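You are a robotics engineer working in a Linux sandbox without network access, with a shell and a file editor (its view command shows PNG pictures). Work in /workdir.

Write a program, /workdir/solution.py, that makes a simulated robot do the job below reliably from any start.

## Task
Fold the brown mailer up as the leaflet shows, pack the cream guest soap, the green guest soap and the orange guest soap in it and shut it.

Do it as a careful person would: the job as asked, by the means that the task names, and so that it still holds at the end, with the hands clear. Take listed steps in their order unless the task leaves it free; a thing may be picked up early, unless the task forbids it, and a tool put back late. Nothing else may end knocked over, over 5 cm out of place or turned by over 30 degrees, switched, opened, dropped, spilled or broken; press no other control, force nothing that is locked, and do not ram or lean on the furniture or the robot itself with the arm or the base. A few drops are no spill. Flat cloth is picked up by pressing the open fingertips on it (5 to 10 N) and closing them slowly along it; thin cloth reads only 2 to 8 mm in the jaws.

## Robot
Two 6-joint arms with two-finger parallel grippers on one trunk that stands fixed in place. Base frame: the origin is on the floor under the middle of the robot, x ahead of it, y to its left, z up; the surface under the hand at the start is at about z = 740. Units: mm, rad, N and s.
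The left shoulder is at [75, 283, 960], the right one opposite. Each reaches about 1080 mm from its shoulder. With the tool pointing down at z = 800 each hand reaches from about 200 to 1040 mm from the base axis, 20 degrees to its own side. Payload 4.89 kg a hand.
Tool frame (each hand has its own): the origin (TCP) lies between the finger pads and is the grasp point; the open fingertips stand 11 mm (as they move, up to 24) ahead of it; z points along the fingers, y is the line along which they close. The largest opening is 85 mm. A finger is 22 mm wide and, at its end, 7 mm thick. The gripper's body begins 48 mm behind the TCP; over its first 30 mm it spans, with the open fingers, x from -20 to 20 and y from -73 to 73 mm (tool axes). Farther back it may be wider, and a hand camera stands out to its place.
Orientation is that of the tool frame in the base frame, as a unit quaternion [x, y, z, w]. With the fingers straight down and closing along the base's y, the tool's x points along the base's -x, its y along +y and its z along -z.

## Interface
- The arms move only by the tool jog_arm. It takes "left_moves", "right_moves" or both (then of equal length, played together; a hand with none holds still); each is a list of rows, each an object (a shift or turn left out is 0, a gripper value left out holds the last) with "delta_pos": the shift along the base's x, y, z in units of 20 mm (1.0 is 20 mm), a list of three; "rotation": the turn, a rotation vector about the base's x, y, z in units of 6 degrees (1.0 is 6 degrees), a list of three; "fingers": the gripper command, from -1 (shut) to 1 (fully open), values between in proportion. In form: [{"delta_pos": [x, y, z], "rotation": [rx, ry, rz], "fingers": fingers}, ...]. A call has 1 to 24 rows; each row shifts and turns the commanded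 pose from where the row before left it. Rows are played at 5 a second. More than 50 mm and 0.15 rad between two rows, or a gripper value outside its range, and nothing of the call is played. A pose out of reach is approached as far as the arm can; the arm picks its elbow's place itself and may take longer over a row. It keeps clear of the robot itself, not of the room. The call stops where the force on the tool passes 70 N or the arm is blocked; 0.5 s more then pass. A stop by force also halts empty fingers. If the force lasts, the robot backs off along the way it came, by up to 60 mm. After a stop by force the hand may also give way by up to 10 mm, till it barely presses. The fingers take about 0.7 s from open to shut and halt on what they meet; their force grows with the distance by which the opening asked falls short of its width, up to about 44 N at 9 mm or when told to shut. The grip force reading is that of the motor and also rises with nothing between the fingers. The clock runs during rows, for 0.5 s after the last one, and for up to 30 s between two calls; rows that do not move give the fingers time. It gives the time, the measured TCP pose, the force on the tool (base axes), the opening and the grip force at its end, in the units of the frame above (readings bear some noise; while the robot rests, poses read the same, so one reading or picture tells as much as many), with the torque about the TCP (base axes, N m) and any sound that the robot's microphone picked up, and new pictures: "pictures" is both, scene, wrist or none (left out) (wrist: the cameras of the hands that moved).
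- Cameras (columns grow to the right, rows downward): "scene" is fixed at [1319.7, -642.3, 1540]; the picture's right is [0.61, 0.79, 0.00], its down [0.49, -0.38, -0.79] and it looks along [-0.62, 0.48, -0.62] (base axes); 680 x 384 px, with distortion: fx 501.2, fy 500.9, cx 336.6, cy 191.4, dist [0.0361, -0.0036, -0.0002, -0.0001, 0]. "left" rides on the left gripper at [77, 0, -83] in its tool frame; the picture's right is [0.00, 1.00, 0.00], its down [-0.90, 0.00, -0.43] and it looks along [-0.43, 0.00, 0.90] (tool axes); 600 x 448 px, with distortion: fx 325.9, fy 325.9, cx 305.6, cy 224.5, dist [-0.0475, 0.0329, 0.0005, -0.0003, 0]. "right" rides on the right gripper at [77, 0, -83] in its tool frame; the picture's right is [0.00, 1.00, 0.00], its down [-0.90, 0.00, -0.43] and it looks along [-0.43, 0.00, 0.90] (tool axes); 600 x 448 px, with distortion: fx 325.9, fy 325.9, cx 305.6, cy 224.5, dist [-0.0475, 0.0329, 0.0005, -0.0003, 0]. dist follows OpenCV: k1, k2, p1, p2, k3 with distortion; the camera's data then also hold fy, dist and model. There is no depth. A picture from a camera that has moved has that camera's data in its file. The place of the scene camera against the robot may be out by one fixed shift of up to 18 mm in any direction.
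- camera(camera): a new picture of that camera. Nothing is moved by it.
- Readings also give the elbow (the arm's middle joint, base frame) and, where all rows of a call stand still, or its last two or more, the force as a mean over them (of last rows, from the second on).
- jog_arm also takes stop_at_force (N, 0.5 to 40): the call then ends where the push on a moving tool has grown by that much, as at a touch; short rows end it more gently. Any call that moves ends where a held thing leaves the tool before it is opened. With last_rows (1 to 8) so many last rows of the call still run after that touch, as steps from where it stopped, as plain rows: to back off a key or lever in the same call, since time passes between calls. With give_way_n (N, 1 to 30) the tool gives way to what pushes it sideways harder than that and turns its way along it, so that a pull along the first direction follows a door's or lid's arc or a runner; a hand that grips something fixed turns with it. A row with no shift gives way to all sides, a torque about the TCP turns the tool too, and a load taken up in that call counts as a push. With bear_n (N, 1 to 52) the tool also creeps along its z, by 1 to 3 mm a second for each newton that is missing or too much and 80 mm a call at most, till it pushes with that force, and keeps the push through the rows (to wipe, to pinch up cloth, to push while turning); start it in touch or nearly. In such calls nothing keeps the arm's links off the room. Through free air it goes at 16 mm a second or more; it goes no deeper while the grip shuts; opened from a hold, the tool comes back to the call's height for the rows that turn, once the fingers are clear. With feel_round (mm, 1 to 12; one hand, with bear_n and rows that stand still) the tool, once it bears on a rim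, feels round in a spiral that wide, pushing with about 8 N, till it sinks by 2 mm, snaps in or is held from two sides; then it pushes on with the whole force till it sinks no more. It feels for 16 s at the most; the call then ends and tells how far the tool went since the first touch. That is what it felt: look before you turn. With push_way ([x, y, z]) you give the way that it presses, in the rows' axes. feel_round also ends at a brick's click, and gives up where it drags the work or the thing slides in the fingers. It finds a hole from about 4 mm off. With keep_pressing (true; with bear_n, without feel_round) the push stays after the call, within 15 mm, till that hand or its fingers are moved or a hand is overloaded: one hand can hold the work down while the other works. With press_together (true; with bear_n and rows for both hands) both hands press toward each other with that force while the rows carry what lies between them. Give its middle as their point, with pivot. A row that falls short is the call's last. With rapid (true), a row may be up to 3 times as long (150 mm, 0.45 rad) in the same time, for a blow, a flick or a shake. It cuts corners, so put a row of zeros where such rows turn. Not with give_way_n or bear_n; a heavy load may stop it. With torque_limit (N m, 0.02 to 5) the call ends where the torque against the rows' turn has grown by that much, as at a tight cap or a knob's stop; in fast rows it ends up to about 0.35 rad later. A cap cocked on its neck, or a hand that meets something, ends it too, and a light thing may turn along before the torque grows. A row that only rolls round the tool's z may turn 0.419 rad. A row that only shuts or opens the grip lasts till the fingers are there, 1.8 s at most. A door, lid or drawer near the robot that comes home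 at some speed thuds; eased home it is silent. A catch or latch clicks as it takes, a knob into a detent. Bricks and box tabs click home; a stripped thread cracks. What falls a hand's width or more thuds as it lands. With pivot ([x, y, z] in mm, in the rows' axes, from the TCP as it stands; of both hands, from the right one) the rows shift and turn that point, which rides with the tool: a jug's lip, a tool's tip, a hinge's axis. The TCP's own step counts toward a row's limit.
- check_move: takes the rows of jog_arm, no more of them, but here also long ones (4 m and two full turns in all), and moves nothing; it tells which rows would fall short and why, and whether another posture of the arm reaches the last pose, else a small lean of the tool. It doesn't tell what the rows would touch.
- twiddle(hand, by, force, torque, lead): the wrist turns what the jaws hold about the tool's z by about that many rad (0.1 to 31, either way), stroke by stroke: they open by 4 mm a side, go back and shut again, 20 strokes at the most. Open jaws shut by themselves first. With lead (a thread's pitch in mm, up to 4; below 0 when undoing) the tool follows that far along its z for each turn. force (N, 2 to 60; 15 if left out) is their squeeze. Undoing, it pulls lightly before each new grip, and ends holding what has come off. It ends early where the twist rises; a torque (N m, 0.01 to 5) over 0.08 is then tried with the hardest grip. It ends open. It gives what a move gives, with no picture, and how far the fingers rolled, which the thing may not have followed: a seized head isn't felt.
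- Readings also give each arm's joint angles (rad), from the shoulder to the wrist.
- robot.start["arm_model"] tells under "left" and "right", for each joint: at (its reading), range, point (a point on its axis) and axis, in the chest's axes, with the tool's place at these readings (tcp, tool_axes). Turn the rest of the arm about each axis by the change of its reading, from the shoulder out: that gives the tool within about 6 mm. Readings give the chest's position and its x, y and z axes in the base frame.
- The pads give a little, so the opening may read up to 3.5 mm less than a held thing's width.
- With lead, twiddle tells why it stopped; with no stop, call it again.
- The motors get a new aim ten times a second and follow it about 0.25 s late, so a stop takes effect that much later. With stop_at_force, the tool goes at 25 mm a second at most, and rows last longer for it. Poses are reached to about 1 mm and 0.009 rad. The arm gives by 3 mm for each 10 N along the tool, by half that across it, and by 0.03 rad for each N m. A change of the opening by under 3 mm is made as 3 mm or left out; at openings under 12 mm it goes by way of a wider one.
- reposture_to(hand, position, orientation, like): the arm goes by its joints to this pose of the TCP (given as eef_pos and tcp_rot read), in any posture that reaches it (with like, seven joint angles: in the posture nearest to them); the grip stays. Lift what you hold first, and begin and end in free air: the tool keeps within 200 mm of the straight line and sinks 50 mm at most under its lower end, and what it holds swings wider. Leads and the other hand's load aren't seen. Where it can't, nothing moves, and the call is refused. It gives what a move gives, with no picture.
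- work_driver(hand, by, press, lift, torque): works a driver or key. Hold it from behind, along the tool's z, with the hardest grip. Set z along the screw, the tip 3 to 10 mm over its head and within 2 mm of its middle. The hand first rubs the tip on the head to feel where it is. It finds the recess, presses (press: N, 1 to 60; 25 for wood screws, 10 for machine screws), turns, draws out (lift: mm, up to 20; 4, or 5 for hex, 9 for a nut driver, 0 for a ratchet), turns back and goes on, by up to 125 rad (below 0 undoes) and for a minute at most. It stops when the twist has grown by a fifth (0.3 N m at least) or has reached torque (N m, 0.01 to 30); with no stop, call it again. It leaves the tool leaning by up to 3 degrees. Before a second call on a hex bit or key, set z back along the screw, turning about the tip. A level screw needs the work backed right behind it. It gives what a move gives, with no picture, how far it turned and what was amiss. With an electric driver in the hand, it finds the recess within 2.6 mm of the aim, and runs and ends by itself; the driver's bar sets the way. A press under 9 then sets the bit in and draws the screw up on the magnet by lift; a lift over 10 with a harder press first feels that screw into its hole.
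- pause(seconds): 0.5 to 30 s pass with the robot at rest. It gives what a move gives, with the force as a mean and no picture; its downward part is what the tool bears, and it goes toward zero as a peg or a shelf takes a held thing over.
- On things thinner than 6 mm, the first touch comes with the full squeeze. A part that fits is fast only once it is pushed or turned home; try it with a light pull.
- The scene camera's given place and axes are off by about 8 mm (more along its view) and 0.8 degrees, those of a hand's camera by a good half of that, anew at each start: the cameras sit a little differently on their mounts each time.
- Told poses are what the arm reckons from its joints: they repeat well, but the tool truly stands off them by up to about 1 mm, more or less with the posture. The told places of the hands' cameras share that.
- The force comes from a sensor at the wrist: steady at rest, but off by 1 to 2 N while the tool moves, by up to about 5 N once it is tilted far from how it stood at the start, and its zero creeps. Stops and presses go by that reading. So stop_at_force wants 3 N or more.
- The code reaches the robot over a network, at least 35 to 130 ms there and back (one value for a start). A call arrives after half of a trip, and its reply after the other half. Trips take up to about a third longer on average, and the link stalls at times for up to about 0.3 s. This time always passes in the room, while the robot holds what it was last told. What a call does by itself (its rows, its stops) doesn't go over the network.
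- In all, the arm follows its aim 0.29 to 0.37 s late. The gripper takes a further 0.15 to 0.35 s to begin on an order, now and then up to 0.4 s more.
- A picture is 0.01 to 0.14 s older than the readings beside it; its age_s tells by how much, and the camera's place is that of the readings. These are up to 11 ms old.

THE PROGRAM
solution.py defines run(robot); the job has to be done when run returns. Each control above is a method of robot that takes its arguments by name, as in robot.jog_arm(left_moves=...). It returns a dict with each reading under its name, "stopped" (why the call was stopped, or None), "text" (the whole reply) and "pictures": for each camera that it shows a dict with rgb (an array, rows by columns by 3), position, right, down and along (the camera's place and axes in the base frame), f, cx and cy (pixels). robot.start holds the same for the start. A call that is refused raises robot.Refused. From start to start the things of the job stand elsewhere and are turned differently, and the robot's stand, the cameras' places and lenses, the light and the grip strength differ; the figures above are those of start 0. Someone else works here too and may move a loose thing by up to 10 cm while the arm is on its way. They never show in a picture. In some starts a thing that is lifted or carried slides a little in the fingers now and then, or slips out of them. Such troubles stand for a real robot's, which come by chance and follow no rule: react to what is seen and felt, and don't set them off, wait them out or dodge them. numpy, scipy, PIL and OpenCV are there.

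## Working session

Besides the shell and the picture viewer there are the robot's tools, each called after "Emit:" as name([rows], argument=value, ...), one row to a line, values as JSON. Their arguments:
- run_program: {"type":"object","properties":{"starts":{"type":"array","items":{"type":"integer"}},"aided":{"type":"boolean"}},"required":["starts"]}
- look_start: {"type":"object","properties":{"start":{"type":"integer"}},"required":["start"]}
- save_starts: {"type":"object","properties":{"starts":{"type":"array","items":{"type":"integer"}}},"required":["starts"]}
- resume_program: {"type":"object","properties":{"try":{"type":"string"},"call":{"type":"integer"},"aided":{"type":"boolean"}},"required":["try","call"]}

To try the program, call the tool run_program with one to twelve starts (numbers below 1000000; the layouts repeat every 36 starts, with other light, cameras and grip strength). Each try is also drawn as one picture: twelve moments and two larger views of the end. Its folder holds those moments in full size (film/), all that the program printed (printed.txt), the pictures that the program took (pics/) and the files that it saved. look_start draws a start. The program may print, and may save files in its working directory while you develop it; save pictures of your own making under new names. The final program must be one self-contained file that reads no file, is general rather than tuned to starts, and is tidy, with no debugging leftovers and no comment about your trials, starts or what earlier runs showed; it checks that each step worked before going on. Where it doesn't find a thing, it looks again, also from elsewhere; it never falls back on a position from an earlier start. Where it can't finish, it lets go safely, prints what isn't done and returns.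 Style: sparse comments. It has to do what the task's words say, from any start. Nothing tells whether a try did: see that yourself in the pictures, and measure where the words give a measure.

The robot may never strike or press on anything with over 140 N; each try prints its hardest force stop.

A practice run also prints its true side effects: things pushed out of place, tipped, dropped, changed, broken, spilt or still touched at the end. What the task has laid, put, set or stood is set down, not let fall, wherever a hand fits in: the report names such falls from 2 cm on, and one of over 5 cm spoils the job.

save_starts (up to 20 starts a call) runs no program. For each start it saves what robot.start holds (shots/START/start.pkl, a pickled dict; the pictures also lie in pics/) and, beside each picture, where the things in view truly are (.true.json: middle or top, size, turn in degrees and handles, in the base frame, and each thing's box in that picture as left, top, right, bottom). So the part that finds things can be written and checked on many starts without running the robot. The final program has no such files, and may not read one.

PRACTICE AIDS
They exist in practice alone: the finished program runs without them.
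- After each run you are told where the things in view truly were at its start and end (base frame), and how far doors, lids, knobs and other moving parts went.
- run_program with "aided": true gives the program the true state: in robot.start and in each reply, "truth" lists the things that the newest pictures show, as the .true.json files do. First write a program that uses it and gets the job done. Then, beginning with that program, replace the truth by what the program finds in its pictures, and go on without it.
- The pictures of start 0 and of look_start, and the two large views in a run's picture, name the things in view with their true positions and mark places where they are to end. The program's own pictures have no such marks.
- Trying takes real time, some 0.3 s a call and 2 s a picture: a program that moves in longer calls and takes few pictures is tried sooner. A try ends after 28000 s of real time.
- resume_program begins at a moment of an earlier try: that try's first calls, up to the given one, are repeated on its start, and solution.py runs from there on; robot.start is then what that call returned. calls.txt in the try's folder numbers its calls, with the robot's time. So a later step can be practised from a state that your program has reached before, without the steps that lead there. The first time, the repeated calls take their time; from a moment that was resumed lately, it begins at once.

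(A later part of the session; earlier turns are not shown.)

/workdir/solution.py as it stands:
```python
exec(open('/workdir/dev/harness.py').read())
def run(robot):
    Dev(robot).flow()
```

View /workdir/dev/out.png

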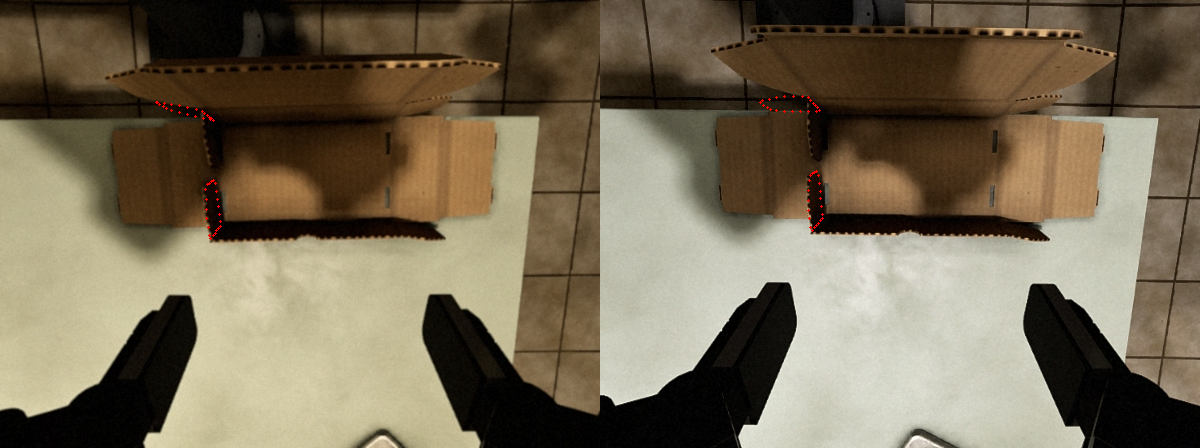

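```bash
cd /workdir; wc -l dev/src/*.py dev/harness.py
```

```text
   39 dev/src/a_head.py
   72 dev/src/b_model.py
  126 dev/src/c_view.py
  123 dev/src/d_find.py
  196 dev/src/e_hands.py
   82 dev/src/f_paths.py
   85 dev/src/g_plan.py
  637 dev/src/h_job.py
   94 dev/harness.py
 1454 total
```

```bash
cd /workdir; cat dev/src/a_head.py dev/src/b_model.py dev/src/c_view.py
```

```text
"""Fold the mailer, pack the three soaps and shut it.

Box frame: origin on the table under the middle of the mailer's floor, x toward its front wall, y to the left.
A waypoint is (x, y, z of the fingertips, yaw, lean toward x, lean toward y, opening) in mm and degrees;
at yaw 0 the jaws close along y and the camera rides on the -x side.
Hand moves are written for the left side of the box and mirrored for the right.
"""
import re

import cv2
import numpy as np
from scipy import ndimage
from scipy.optimize import least_squares
from scipy.spatial import cKDTree
from scipy.spatial.transform import Rotation

LEFT, RIGHT = 1, -1
NAME = {LEFT: 'left', RIGHT: 'right'}
TABLE = 740.0


class Trouble(Exception):
    """The job cannot go on."""


def vec(*values):
    return np.array(values, float)


def cos_sin(degrees):
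    return np.cos(np.radians(degrees)), np.sin(np.radians(degrees))


def placed(points, place):
    """Box-frame points in the base frame; place is (x, y, yaw)."""
    c, s = cos_sin(place[2])
    return np.asarray(points, float) @ vec([c, s, 0], [-s, c, 0], [0, 0, 1]) + [place[0], place[1], TABLE]


# ---------------------------------------------------------------- the mailer

CARD = 3.0


def make_panels():
    """name: (parent, point on the crease, folding axis, outline as it lies flat)"""
    def across(half):
        return half + [(x, -y) for x, y in half[::-1]]

    def along(half):
        return half + [(-x, y) for x, y in half[::-1]]

    ear = [(59.5, 95), (108, 95), (106, 120), (92, 146.5), (59.5, 146.5)]
    wing = [(-113, 87), (-116, 95), (-122, 105), (-133, 116), (-146, 124), (-160, 131), (-198, 131), (-212, 87)]
    panels = {
        'floor': (None, None, None, across([(-56.5, 98), (56.5, 98)])),
        'front': ('floor', (56.5, 0), (0, -1, 0), across([(56.5, 95), (108, 95)])),
        'back': ('floor', (-56.5, 0), (0, 1, 0), across([(-109.5, 95), (-56.5, 95)])),
        'lid': ('back', (-109.5, 0), (0, 1, 0), across([(-218.5, 87), (-109.5, 87)])),
        'flap': ('lid', (-218.5, 0), (0, 1, 0), across([(-265, 64), (-260, 76), (-247, 82), (-218.5, 82)])),
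    }
    sides = [
        ('front ear', 'front', 95, ear),
        ('back ear', 'back', 95, [(-x, y) for x, y in ear]),
        ('wing', 'lid', 87, wing),
        ('outer wall', 'floor', 98, along([(58, 98), (58, 151)])),
        ('wall top', 'outer wall', 151, along([(55, 151), (55, 158)])),
        ('inner wall', 'wall top', 158, along([(53.5, 158), (51.5, 209)])),
    ]
    for side, word in NAME.items():
        for name, parent, crease, outline in sides:
            panels[f'{word} {name}'] = (parent if parent in panels else f'{word} {parent}', (0, side * crease),
                                        (side, 0, 0), [(x, side * y) for x, y in outline])
    return panels


PANELS = make_panels()


def panel_frames(angles):
    frames = {}
    for name, (parent, crease, axis, _) in PANELS.items():
        if parent is None:
            frames[name] = np.eye(3), np.zeros(3)
            continue
        turn = cv2.Rodrigues(np.radians(angles.get(name, 0.0)) * vec(*axis))[0]
        pivot = vec(*crease, CARD / 2)
        rotation, shift = frames[parent]
        frames[name] = rotation @ turn, rotation @ (pivot - turn @ pivot) + shift
    return frames


def on_panel(frame, flat, height):
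    return np.column_stack([flat, np.full(len(flat), height)]) @ frame[0].T + frame[1]


def rim(outline, spacing):
    """Points along an outline, clear of its corners, and the direction at each."""
    corners = np.array(outline, float)
    points, directions = [], []
    for a, b in zip(corners, np.roll(corners, -1, 0)):
        length = np.linalg.norm(b - a)
        count = max(int(length / spacing), 1)
        points += [a + (b - a) * (i + 0.5) / count for i in range(count)]
        directions += [(b - a) / length] * count
    return np.array(points), np.array(directions)


RIMS = {name: rim(panel[3], 6) for name, panel in PANELS.items()}


# ---------------------------------------------------------------- pictures

def sample(image, pixels, outside=0.0):
    rows, columns = pixels[..., 1], pixels[..., 0]
    return ndimage.map_coordinates(image, [rows, columns], order=1, cval=outside)


class View:
    """A picture; mount is the camera's offset (mm) and twist (degrees) from its told pose."""

    def __init__(self, picture, mount):
        self.data, self.mount = picture, mount
        self.position = vec(*picture['position'])
        self.axes = vec(picture['right'], picture['down'], picture['along'])
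        self.rgb = cv2.GaussianBlur(np.asarray(picture['rgb'], np.float32), (0, 0), 0.7)
        light = self.rgb.sum(2)
        self.brown = (self.rgb[..., 0] - self.rgb[..., 2]) / (light + 20)
        self.grey = np.log(light / 3 + 20)
        bright = light > 0.16 * np.percentile(light, 90)
        self.table = np.percentile(self.brown[bright], 25)
        self.lit = (bright | (self.brown > self.table + 0.08)).astype(np.float32)
        self.detail = np.abs(self.grey - cv2.GaussianBlur(self.grey, (0, 0), 1.4))

    def project(self, points, mount=None):
        mount = self.mount if mount is None else mount
        twist = cv2.Rodrigues(np.radians(mount[3:]))[0]
        local = ((points - self.position) @ self.axes.T - mount[:3]) @ twist
        x, y = (np.clip(local[..., i] / np.maximum(local[..., 2], 1.0), -1.6, 1.6) for i in (0, 1))
        k1, k2, p1, p2, k3 = self.data['dist']
        r = x * x + y * y
        gain = 1 + r * (k1 + r * (k2 + r * k3))
        u = x * gain + 2 * p1 * x * y + p2 * (r + 2 * x * x)
        v = y * gain + 2 * p2 * x * y + p1 * (r + 2 * y * y)
        return np.stack([self.data['f'] * u + self.data['cx'], self.data['fy'] * v + self.data['cy']], -1)

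    def from_above(self, image, xs, ys, height=0.0, outside=0.0):
        x, y = np.meshgrid(xs, ys, indexing='ij')
        return sample(image, self.project(np.stack([x, y, np.full_like(x, TABLE + height)], -1)), outside)


def outline_matches(view, place, angles, reach):
    """Pairs points of the mailer's outline with card-to-table edges found within reach pixels of them."""
    frames = panel_frames(angles)
    cover = np.zeros(view.brown.shape, np.uint8)
    found = []
    for name, panel in PANELS.items():
        def seen(flat, height):
            return view.project(placed(on_panel(frames[name], flat, height), place))
        corners = np.vstack([seen(panel[3], 0), seen(panel[3], CARD)])
        cv2.fillConvexPoly(cover, cv2.convexHull((corners * 16).astype(np.int32)), 1, shift=4)
        if name in ('floor', 'back'):
            continue
        flat, direction = RIMS[name]
        low, high = seen(flat, 0), seen(flat, CARD)
        normal = (seen(flat + direction, 0) - low) @ vec([0, 1], [-1, 0])
        normal /= np.linalg.norm(normal, axis=1, keepdims=True) + 1e-9
        normal *= np.sign(((low + high - 2 * corners.mean(0)) * normal).sum(1))[:, None]
        upper = ((high - low) * normal).sum(1) > 0
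        found.append((name, np.column_stack([flat, upper * CARD]), np.where(upper[:, None], high, low), normal))
    cover = cover.astype(np.float32)
    steps = np.arange(-reach - 3, reach + 3.1, 0.5)
    matches = []
    for name, flat, pixels, normal in found:
        free = sum(sample(cover, pixels + d * normal, 1.0) for d in (2, 4, 6)) < 0.5
        line = pixels[:, None] + steps[:, None] * normal[:, None]
        drop = -ndimage.gaussian_filter1d(sample(view.brown, line), 2.0, axis=1, order=1) * 5
        drop *= ndimage.minimum_filter1d(sample(view.lit, line), 13, axis=1)
        best = drop[:, 6:-6].argmax(1) + 6
        good = free & (drop[np.arange(len(best)), best] > 0.03)
        rise = ndimage.gaussian_filter1d(sample(view.rgb[..., 2], line), 2.0, axis=1, order=1)
        best = np.where(np.abs(np.arange(len(steps)) - best[:, None] - 1) <= 4, rise, 0)[:, 1:-1].argmax(1) + 1
        before, peak, after = (rise[np.arange(len(best)), best + i] for i in (-1, 0, 1))
        good &= (peak > 1) & (peak >= before) & (peak >= after)
        offset = steps[best] + 0.25 * (after - before) / (2 * peak - before - after + 1e-9)
        edge = pixels + offset[:, None] * normal
        if good.any():
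            matches.append((name, flat[good], edge[good], normal[good]))
    return matches


def fit_mailer(views, place, angles, loose=(), calibrate=False, known=False):
    """Refines the mailer's place, the loose angles and, to calibrate, the camera mount shared by the views.

    Gives the place, the angles and the outline points (box frame) that lie on edges in the pictures.
    """
    start = vec(*place, *[angles.get(name, 0.0) for name in loose], *(views[0].mount if calibrate else ()))
    spread = vec(*vec(30, 30, 8) * (0.002 if known else 1), *[12] * len(loose), *[3, 3, 3, 0.4, 0.4, 0.4] * calibrate)

    def state(x):
        return x[:3], {**angles, **dict(zip(loose, x[3:]))}, x[-6:] if calibrate else None

    def misses(x):
        here, bent, mount = state(x)
        frames = panel_frames(bent)
        points, errors = [np.zeros((0, 3))], [np.zeros(0)]
        for view, matches in zip(views, matched):
            if matches:
                points.append(np.vstack([flat @ frames[name][0].T + frames[name][1] for name, flat, _, _ in matches]))
                edges, normals = (np.vstack([match[i] for match in matches]) for i in (2, 3))
                errors.append(((view.project(placed(points[-1], here), mount) - edges) * normals).sum(1))
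        return np.vstack(points), np.concatenate(errors)

    x, limits = start, (start - 7 * spread, start + 7 * spread)
    for reach in (16, 10, 5, 3):
        matched = [outline_matches(view, *state(x)[:2], reach) for view in views]
        x = least_squares(lambda x: np.concatenate([misses(x)[1], (x - start) / spread]), x, bounds=limits,
                          loss='cauchy', f_scale=reach / 4, x_scale=spread, ftol=1e-5).x
        if calibrate:
            views[0].mount[:] = x[-6:]
    points, errors = misses(x)
    return *state(x)[:2], points[np.abs(errors) < 1.5]



def edge_angle(views, place, angles, name, candidates):
    """The angle at which a panel's cut edge lies best on the fluting that shows in the views."""
    flat = rim(PANELS[name][3], 3)[0]
    crease, axis = PANELS[name][1:3]
    flat = flat[np.abs((flat - crease) @ [axis[1], axis[0]]) > 12]
    flutes = [cv2.GaussianBlur(np.minimum(view.detail, 0.15), (0, 0), 1.2) for view in views]
    scores = []
    for angle in candidates:
        points = placed(on_panel(panel_frames({**angles, name: angle})[name], flat, CARD / 2), place)
        scores.append(sum(sample(image, view.project(points)).mean() for view, image in zip(views, flutes)))
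    return candidates[np.argmax(scores)]
```

```bash
cd /workdir; cat dev/src/d_find.py dev/src/e_hands.py
```

```text
def search_mailer(view, centre, span, yaws, angles):
    """The place near centre where the mailer's shape best covers brown and is ringed by table."""
    card = np.clip((view.brown - view.table - 0.08) / 0.04, -1, 1) * view.lit
    frames = panel_frames(angles)
    inside = []
    for name, panel in PANELS.items():
        flat = rim(panel[3], 40)[0]
        inside.append(on_panel(frames[name], 0.8 * flat + 0.2 * flat.mean(0), CARD))
    inside = np.vstack(inside)
    grid = np.mgrid[-320:180:22, -264:265:22, 0:1].reshape(3, -1).T
    gap = cKDTree(inside[:, :2]).query(grid[:, :2])[0]
    ring = grid[(gap > 32) & (gap < 50) & (np.linalg.norm(grid[:, :2], axis=1) > 60)]
    shifts = np.mgrid[-span:span + 1:12, -span:span + 1:12, 0:1].reshape(3, -1).T
    best = (-np.inf, None)
    for yaw in yaws:
        within, around = (sample(card, view.project(shifts[:, None] + placed(points, (*centre, yaw)))).mean(1)
                          for points in (inside, ring))
        score = within - around
        if score.max() > best[0]:
            best = score.max(), vec(*(shifts[score.argmax(), :2] + centre), yaw)
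    return best


def survey_table(views, place):
    """The table's near edge, and points of what else stands on it."""
    cell = 3.0
    xs, ys = place[0] + np.arange(-560, 200, cell), place[1] + np.arange(-400, 620, cell)
    blank = np.zeros((len(xs), len(ys)), np.uint8)
    for panel in PANELS.values():
        corners = placed([(*corner, 0) for corner in panel[3]], place)[:, :2]
        cv2.fillConvexPoly(blank, ((corners - [xs[0], ys[0]])[:, ::-1] / cell).round().astype(np.int32), 1)
    apart = ndimage.distance_transform_edt(blank == 0) * cell
    sharp, steps = np.zeros(blank.shape, bool), np.zeros(len(xs))
    for view in views:
        hand, _ = ndimage.label(view.lit == 0)
        hand = ndimage.binary_dilation(np.isin(hand, hand[-1][hand[-1] > 0]), iterations=12)
        sharp |= view.from_above(view.detail * ~hand, xs, ys) > 0.04
        lane = view.from_above(view.grey, xs, place[1] + np.arange(-120, 120, cell), outside=np.nan)
        rise = np.median(np.abs(np.roll(lane, 2, 0) - np.roll(lane, -2, 0)), 1)
        steps = np.fmax(steps, rise * (xs < place[0] - 290))
    if not (steps > 0.25).any():
        return None, None
    first = np.flatnonzero(steps > 0.25)[-1]
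    edge = xs[max(first - 3, 0) + steps[max(first - 3, 0):first + 1].argmax()]
    sharp &= (apart > 9) & (xs > edge + 20)[:, None]
    groups, _ = ndimage.label(ndimage.binary_dilation(sharp, iterations=2))
    sharp &= np.bincount(groups[sharp & (apart > 25)], minlength=groups.max() + 1)[groups] > 60
    rows, columns = np.nonzero(sharp)
    return edge, np.column_stack([xs[rows], ys[columns]])


# Tints are (red over blue, green over both), with the table as white.
SOAPS = {'cream': (0.08, -0.02), 'green': (0.13, 0.29), 'orange': (0.75, -0.05)}
BAND_TINT, TRAY_TINT = (0.31, 0.01), (0.0, -0.04)


def match_soap(view, centre, span, colour_match):
    """The best score for a soap's banded top near centre, and its place with the yaw of its length.

    colour_match(rgb) gives a function that scores every spot from masks of the ends, the band and the whole window.
    """
    cell, half = (2.0, 25) if span < 150 else (3.0, 17)
    xs, ys = (centre[i] + np.arange(-span - 52, span + 53, cell) for i in (0, 1))
    white = np.percentile(view.rgb[(view.lit > 0) & (view.brown < view.table + 0.03)], 75, axis=0)
    rgb = np.dstack([view.from_above(view.rgb[..., i] / white[i], xs, ys, 25) for i in range(3)]).astype(np.float32)
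    colour_score = colour_match(rgb)
    down, across = np.gradient(np.log(cv2.GaussianBlur(rgb, (0, 0), 0.6) + 0.1), cell, axis=(0, 1))
    edges = ((down + 1j * across) ** 2).sum(2)
    edges /= np.abs(edges) + 0.02 ** 2
    x, y = np.mgrid[-half:half + 1, -half:half + 1] * cell
    best = (-np.inf, None)
    for yaw in range(-90, 90, int(2 * cell)):
        c, s = cos_sin(yaw)
        along, across = np.abs(c * x + s * y), np.abs(c * y - s * x)
        top, band = (np.clip(0.5 - d / cell, 0, 1) for d in (np.maximum(along - 35, across - 23), along - 17))
        ends, seams, sides = (np.clip(1 - np.abs(d) / cell, 0, 1) for d in (along - 35, along - 17, across - 23))
        lines = (ends + 1.5 * seams) * (across < 21) - sides * (along < 33)
        score = 0.6 * colour_score(top * (1 - band), top * band, (along < 42) & (across < 30))
        score += 0.4 * cv2.filter2D((edges * (c - 1j * s) ** 2).real, -1, lines / np.abs(lines).sum())
        score = score[half:-half, half:-half]
        i, j = np.unravel_index(score.argmax(), score.shape)
        if score[i, j] > best[0]:
            best = score[i, j], vec(xs[i + half], ys[j + half], yaw)
    return best


def mean_over(image, mask):
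    return cv2.filter2D(image, -1, mask / mask.sum())


def find_soap(view, colour, centre, span):
    """A soap on the tray or the table."""
    def colour_match(rgb):
        tints = (rgb @ vec([1, -0.5], [0, 1], [-1, -0.5])).astype(np.float32)
        apart = {name: np.linalg.norm(tints - tint, axis=2) for name, tint in {**SOAPS, 'band': BAND_TINT}.items()}
        foreign = [apart[name] < apart['band'] - 0.06 for name in ('green', 'orange') if name != colour]
        unfit = ((rgb.max(2) < 0.2) | np.any(foreign, 0)).astype(np.float32)

        def score(ends, band, window):
            pattern = ends[..., None] * (vec(*SOAPS[colour]) - TRAY_TINT) + band[..., None] * (vec(*BAND_TINT) - TRAY_TINT)
            pattern -= pattern[window].mean(0)
            energy = (pattern[window] ** 2).sum(1).mean()
            spread = (mean_over(tints ** 2, window) - mean_over(tints, window) ** 2).sum(2)
            match = sum(cv2.filter2D(tints[..., i], -1, pattern[..., i] * window / window.sum()) for i in (0, 1))
            gain = np.clip(match / energy, 0.3, 1.25)
            return (2 * gain * match - gain ** 2 * energy) / (spread + 0.05 * energy) - 2 * mean_over(unfit, ends + band)
        return score
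    return match_soap(view, centre, span, colour_match)


def find_packed(view, colour, place):
    """A soap in the shade of the box, told by how its colour differs from the card's."""
    def colour_match(rgb):
        x, y = np.indices(rgb.shape[:2]) * 2.0 - len(rgb) + 1
        c, s = cos_sin(place[2])
        inside = (np.abs(c * x + s * y) < 54) & (np.abs(c * y - s * x) < 90)
        red, green, blue = np.log(cv2.GaussianBlur(rgb, (0, 0), 0.8) + 0.04).transpose(2, 0, 1)
        greener, bluer, brighter = (d - np.percentile(d[inside], 50) for d in (green - red, blue - red, red))
        own = {'cream': (bluer > 0.25) & (greener < 0.36) & (brighter > 0.35), 'green': greener > 0.36,
               'orange': (greener < -0.2) & (brighter > 0)}[colour]
        own = (own & inside).astype(np.float32)
        return lambda ends, band, window: 1.5 * (mean_over(own, ends) - mean_over(own, window - ends)) - 0.5
    return match_soap(view, place[:2], 70, colour_match)
# ---------------------------------------------------------------- the hands

DOWN = Rotation.from_quat([0, 1, 0, 0])


def attitude(yaw, lean_x, lean_y):
    return Rotation.from_rotvec([-lean_y, lean_x, 0], degrees=True) * Rotation.from_euler('z', yaw, degrees=True) * DOWN


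def tip_length(opening):
    return np.sqrt(57.5 ** 2 - (opening / 2 - 5.7) ** 2) - 33.2


def tool_pose(way):
    rotation = attitude(*way[3:6])
    return way[:3] - tip_length(way[6]) * rotation.apply([0, 0, 1]), rotation


def turned(way, degrees):
    c, s = cos_sin(degrees)
    x, y, z, yaw, lean_x, lean_y, opening = way
    return vec(c * x - s * y, s * x + c * y, z, yaw + degrees, c * lean_x - s * lean_y, s * lean_x + c * lean_y, opening)


def in_base(way, place):
    return shifted(turned(way, place[2]), place[0], place[1], TABLE)


def in_box(way, place):
    return turned(shifted(way, -place[0], -place[1], -TABLE), -place[2])


def shifted(way, x=0.0, y=0.0, z=0.0):
    return vec(*way) + [x, y, z, 0, 0, 0, 0]


def raised(way, z):
    return vec(*way[:2], z, *way[3:])


def opened(way, opening):
    return vec(*way[:6], opening)


def backed(way, distance):
    return shifted(way, *-distance * attitude(*way[3:6]).apply([0, 0, 1]))


def mirrored(way, side):
    return vec(*way) * [1, side, 1, side, 1, side, 1]


def arm_joints(side, way):
    """Heading of the arm's plane, how far the arm is stretched, and balls (x, y, z, radius) along its outer part."""
    tcp, rotation = tool_pose(way)
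    along = rotation.apply([0, 0, 1])
    base, wrist = vec(60, 420 * side, 960), tcp - 242 * along
    dx, dy = (wrist - base)[:2]
    heading = np.arctan2(dy, dx) + side * np.arcsin(134 / max(np.hypot(dx, dy), 140))
    ahead, aside = vec(np.cos(heading), np.sin(heading), 0), vec(-np.sin(heading), np.cos(heading), 0)
    link = np.cross(along, aside)
    knee = wrist - 100 * link / np.linalg.norm(link)
    end = knee + side * 127 * aside
    stretch = np.hypot((end - base) @ ahead, end[2] - base[2])
    lift = (np.arctan2(end[2] - base[2], (end - base) @ ahead)
            + np.arccos(min((425 ** 2 + stretch ** 2 - 392 ** 2) / (850 * stretch), 1)))
    elbow = base + 425 * (np.cos(lift) * ahead + vec(0, 0, np.sin(lift)))
    links = [(tcp - 60 * along, wrist), (wrist, knee), (knee, end + side * 20 * aside), (end, elbow)]
    return np.degrees(heading), stretch, np.vstack([np.linspace(a, b, 12) for a, b in links])


class Blocked(Trouble):
    """A hand ran into something."""


class Hands:
    """Plays waypoints. A hand keeps its aim between moves, so an aim inside the work keeps pressing."""

    def __init__(self, robot):
        self.robot, self.reply = robot, robot.start
        self.place = vec(0, 0, 0)
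        self.mounts = {side: np.zeros(6) for side in NAME}
        self.aim = {side: vec(0, 0, 0, 0, 0, 0, min(self.width(side), 85)) for side in NAME}
        self.aim = {side: self.measured(side) for side in NAME}
        self.clicks, self.blocked = 0, RIGHT

    def width(self, side):
        return self.reply[NAME[side] + '_grip_width']

    def force(self, side):
        return turned(vec(*self.reply[NAME[side] + '_force'], 0, 0, 0, 0), -self.place[2])[:3]

    def measured(self, side):
        rotation = Rotation.from_quat(self.reply[NAME[side] + '_tcp_rot'])
        along = rotation.apply([0, 0, 1])
        lean = -along[:2] / max(np.hypot(*along[:2]), 1e-9) * np.degrees(np.arccos(np.clip(-along[2], -1, 1)))
        yaw = -(attitude(0, *lean).inv() * rotation).as_rotvec(degrees=True)[2]
        aim = self.aim[side]
        tips = vec(*self.reply[NAME[side] + '_eef_pos']) + tip_length(aim[6]) * along
        return vec(*tips, aim[3] + (yaw - aim[3] + 180) % 360 - 180, *lean, aim[6])

    def here(self, side):
        return in_box(self.aim[side], self.place)

    def move(self, side, ways, **options):
        """Moves one hand along waypoints that are written for the left side."""
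        return self.go(**{NAME[side]: [mirrored(way, side) for way in ways]}, **options)

    def go(self, left=None, right=None, step=40.0, settle=0, carrying=False, jolts=0, **options):
        """Gives False if a carried thing was lost on the way. A few jolts to the idle hand are ridden out."""
        paths = {side: [self.aim[side]] + [in_base(way, self.place) for way in ways]
                 for side, ways in ((LEFT, left), (RIGHT, right)) if ways}
        todo = {side: [] for side in paths}
        for i in range(1, max(map(len, paths.values()))):
            legs = {side: (path[min(i, len(path)) - 1], path[min(i, len(path) - 1)]) for side, path in paths.items()}
            count = max(max(np.linalg.norm(tool_pose(b)[0] - tool_pose(a)[0]) / step,
                            (abs(b[3] - a[3]) + np.linalg.norm(b[4:6] - a[4:6])) / 8, 1) for a, b in legs.values())
            for side, (a, b) in legs.items():
                todo[side] += list(np.linspace(a, b, int(np.ceil(count - 1e-6)) + 1)[1:])
        todo = {side: ways + ways[-1:] * settle for side, ways in todo.items()}
        return self.play(todo, options, dict(step=step, carrying=carrying, jolts=jolts))

    def play(self, todo, options, manner):
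        while any(todo.values()):
            rows = {NAME[side] + '_moves': [self.row(a, b) for a, b in zip([self.aim[side]] + ways, ways[:24])]
                    for side, ways in todo.items()}
            self.reply = self.robot.jog_arm(**rows, **options)
            self.clicks += sum(line.count('click') for line in self.reply['text'].splitlines() if 'heard' in line)
            stop = self.reply['stopped'] or ''
            short = {side: text for side in todo for key, text in self.reply.items()
                     if f'{NAME[side]} hand out of reach' in key}
            report = stop + ''.join(short.values())
            done = int(re.search(r'row (\d+)|$', report).group(1) or 24)
            idle = {side: [self.aim[side]] for side in NAME if side not in todo}
            self.aim.update({side: ways[:done][-1] for side, ways in todo.items()})
            todo = {side: ways[done:] or [self.aim[side]] * bool(stop) for side, ways in todo.items()}
            if not report:
                continue
            # A stop sets both aims back to where the hands are, falling short only that hand's.
            self.aim.update({side: self.measured(side) for side in (NAME if stop else short)})
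            if not stop and any(todo.values()):
                return self.resume(todo, **manner, **options)
            lost, jolted = 'left the tool' in stop, any(f'({NAME[side]} hand)' in stop for side in idle)
            if stop and manner['jolts'] < 7:
                self.resume({side: ways for side, ways in idle.items() if self.pressing(side, ways[0])},
                            step=6, settle=1, jolts=max(manner['jolts'] + 1, 4))
            if lost and manner['carrying']:
                return False
            if (lost or jolted) and manner['jolts'] < 6:
                return self.resume(todo, **{**manner, 'jolts': manner['jolts'] + 1}, **options)
            if stop or float(re.search(r'short by ([\d.]+)|$', report).group(1) or 0) > 20:
                self.blocked = min(todo)
                raise Blocked(report)
        return True

    def pressing(self, side, aim):
        return np.linalg.norm((aim - self.aim[side])[:3]) > 3

    def resume(self, ways, **options):
        ways = {NAME[side]: [in_box(way, self.place) for way in ways[side]] for side in ways}
        return self.go(**ways, **options) if ways else True

    @staticmethod
    def row(a, b):
        (start, was), (end, now) = tool_pose(a), tool_pose(b)
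        return dict(delta_pos=((end - start) / 20).tolist(),
                    rotation=((now * was.inv()).as_rotvec(degrees=True) / 6).tolist(),
                    fingers=float(np.clip((b[6] - 43.1) / 42.3, -1, 1)))

    def wait(self, seconds):
        self.reply = self.robot.pause(seconds=seconds)

    def view(self, side):
        return View(self.robot.camera(camera=NAME[side])['pictures'][NAME[side]], self.mounts[side])

    def travel(self, side, way, height=240.0):
        """Up, across and down to a waypoint."""
        here = self.here(side)
        height = max(height, here[2], way[2])
        self.go(**{NAME[side]: [raised(here, height), raised(way, height), way]})

    def park(self, side):
        y, z = (560, 240) if side == LEFT else (self.place[1] - 320, 330)
        self.travel(side, in_box(vec(480, y, TABLE + z, -60 * side, 0, 0, 60), self.place))

    def hold(self, side, way, force, push=(0, 0)):
        """Pins the mailer to the table from just above the waypoint, ready for a push along the table."""
        self.go(**{NAME[side]: [shifted(way, z=14)]})
        rest = self.force(side)
        self.go(**{NAME[side]: [shifted(way, z=-5)]}, step=10, settle=1)
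        missing = vec(-push[0], -push[1], force) - (self.force(side) - rest)
        self.go(**{NAME[side]: [shifted(self.here(side), *-missing / [3.5, 3.5, 2.2])]}, settle=1)
        if (self.force(side) - rest)[2] < force / 2:
            raise Blocked('nothing to hold the mailer by')
```

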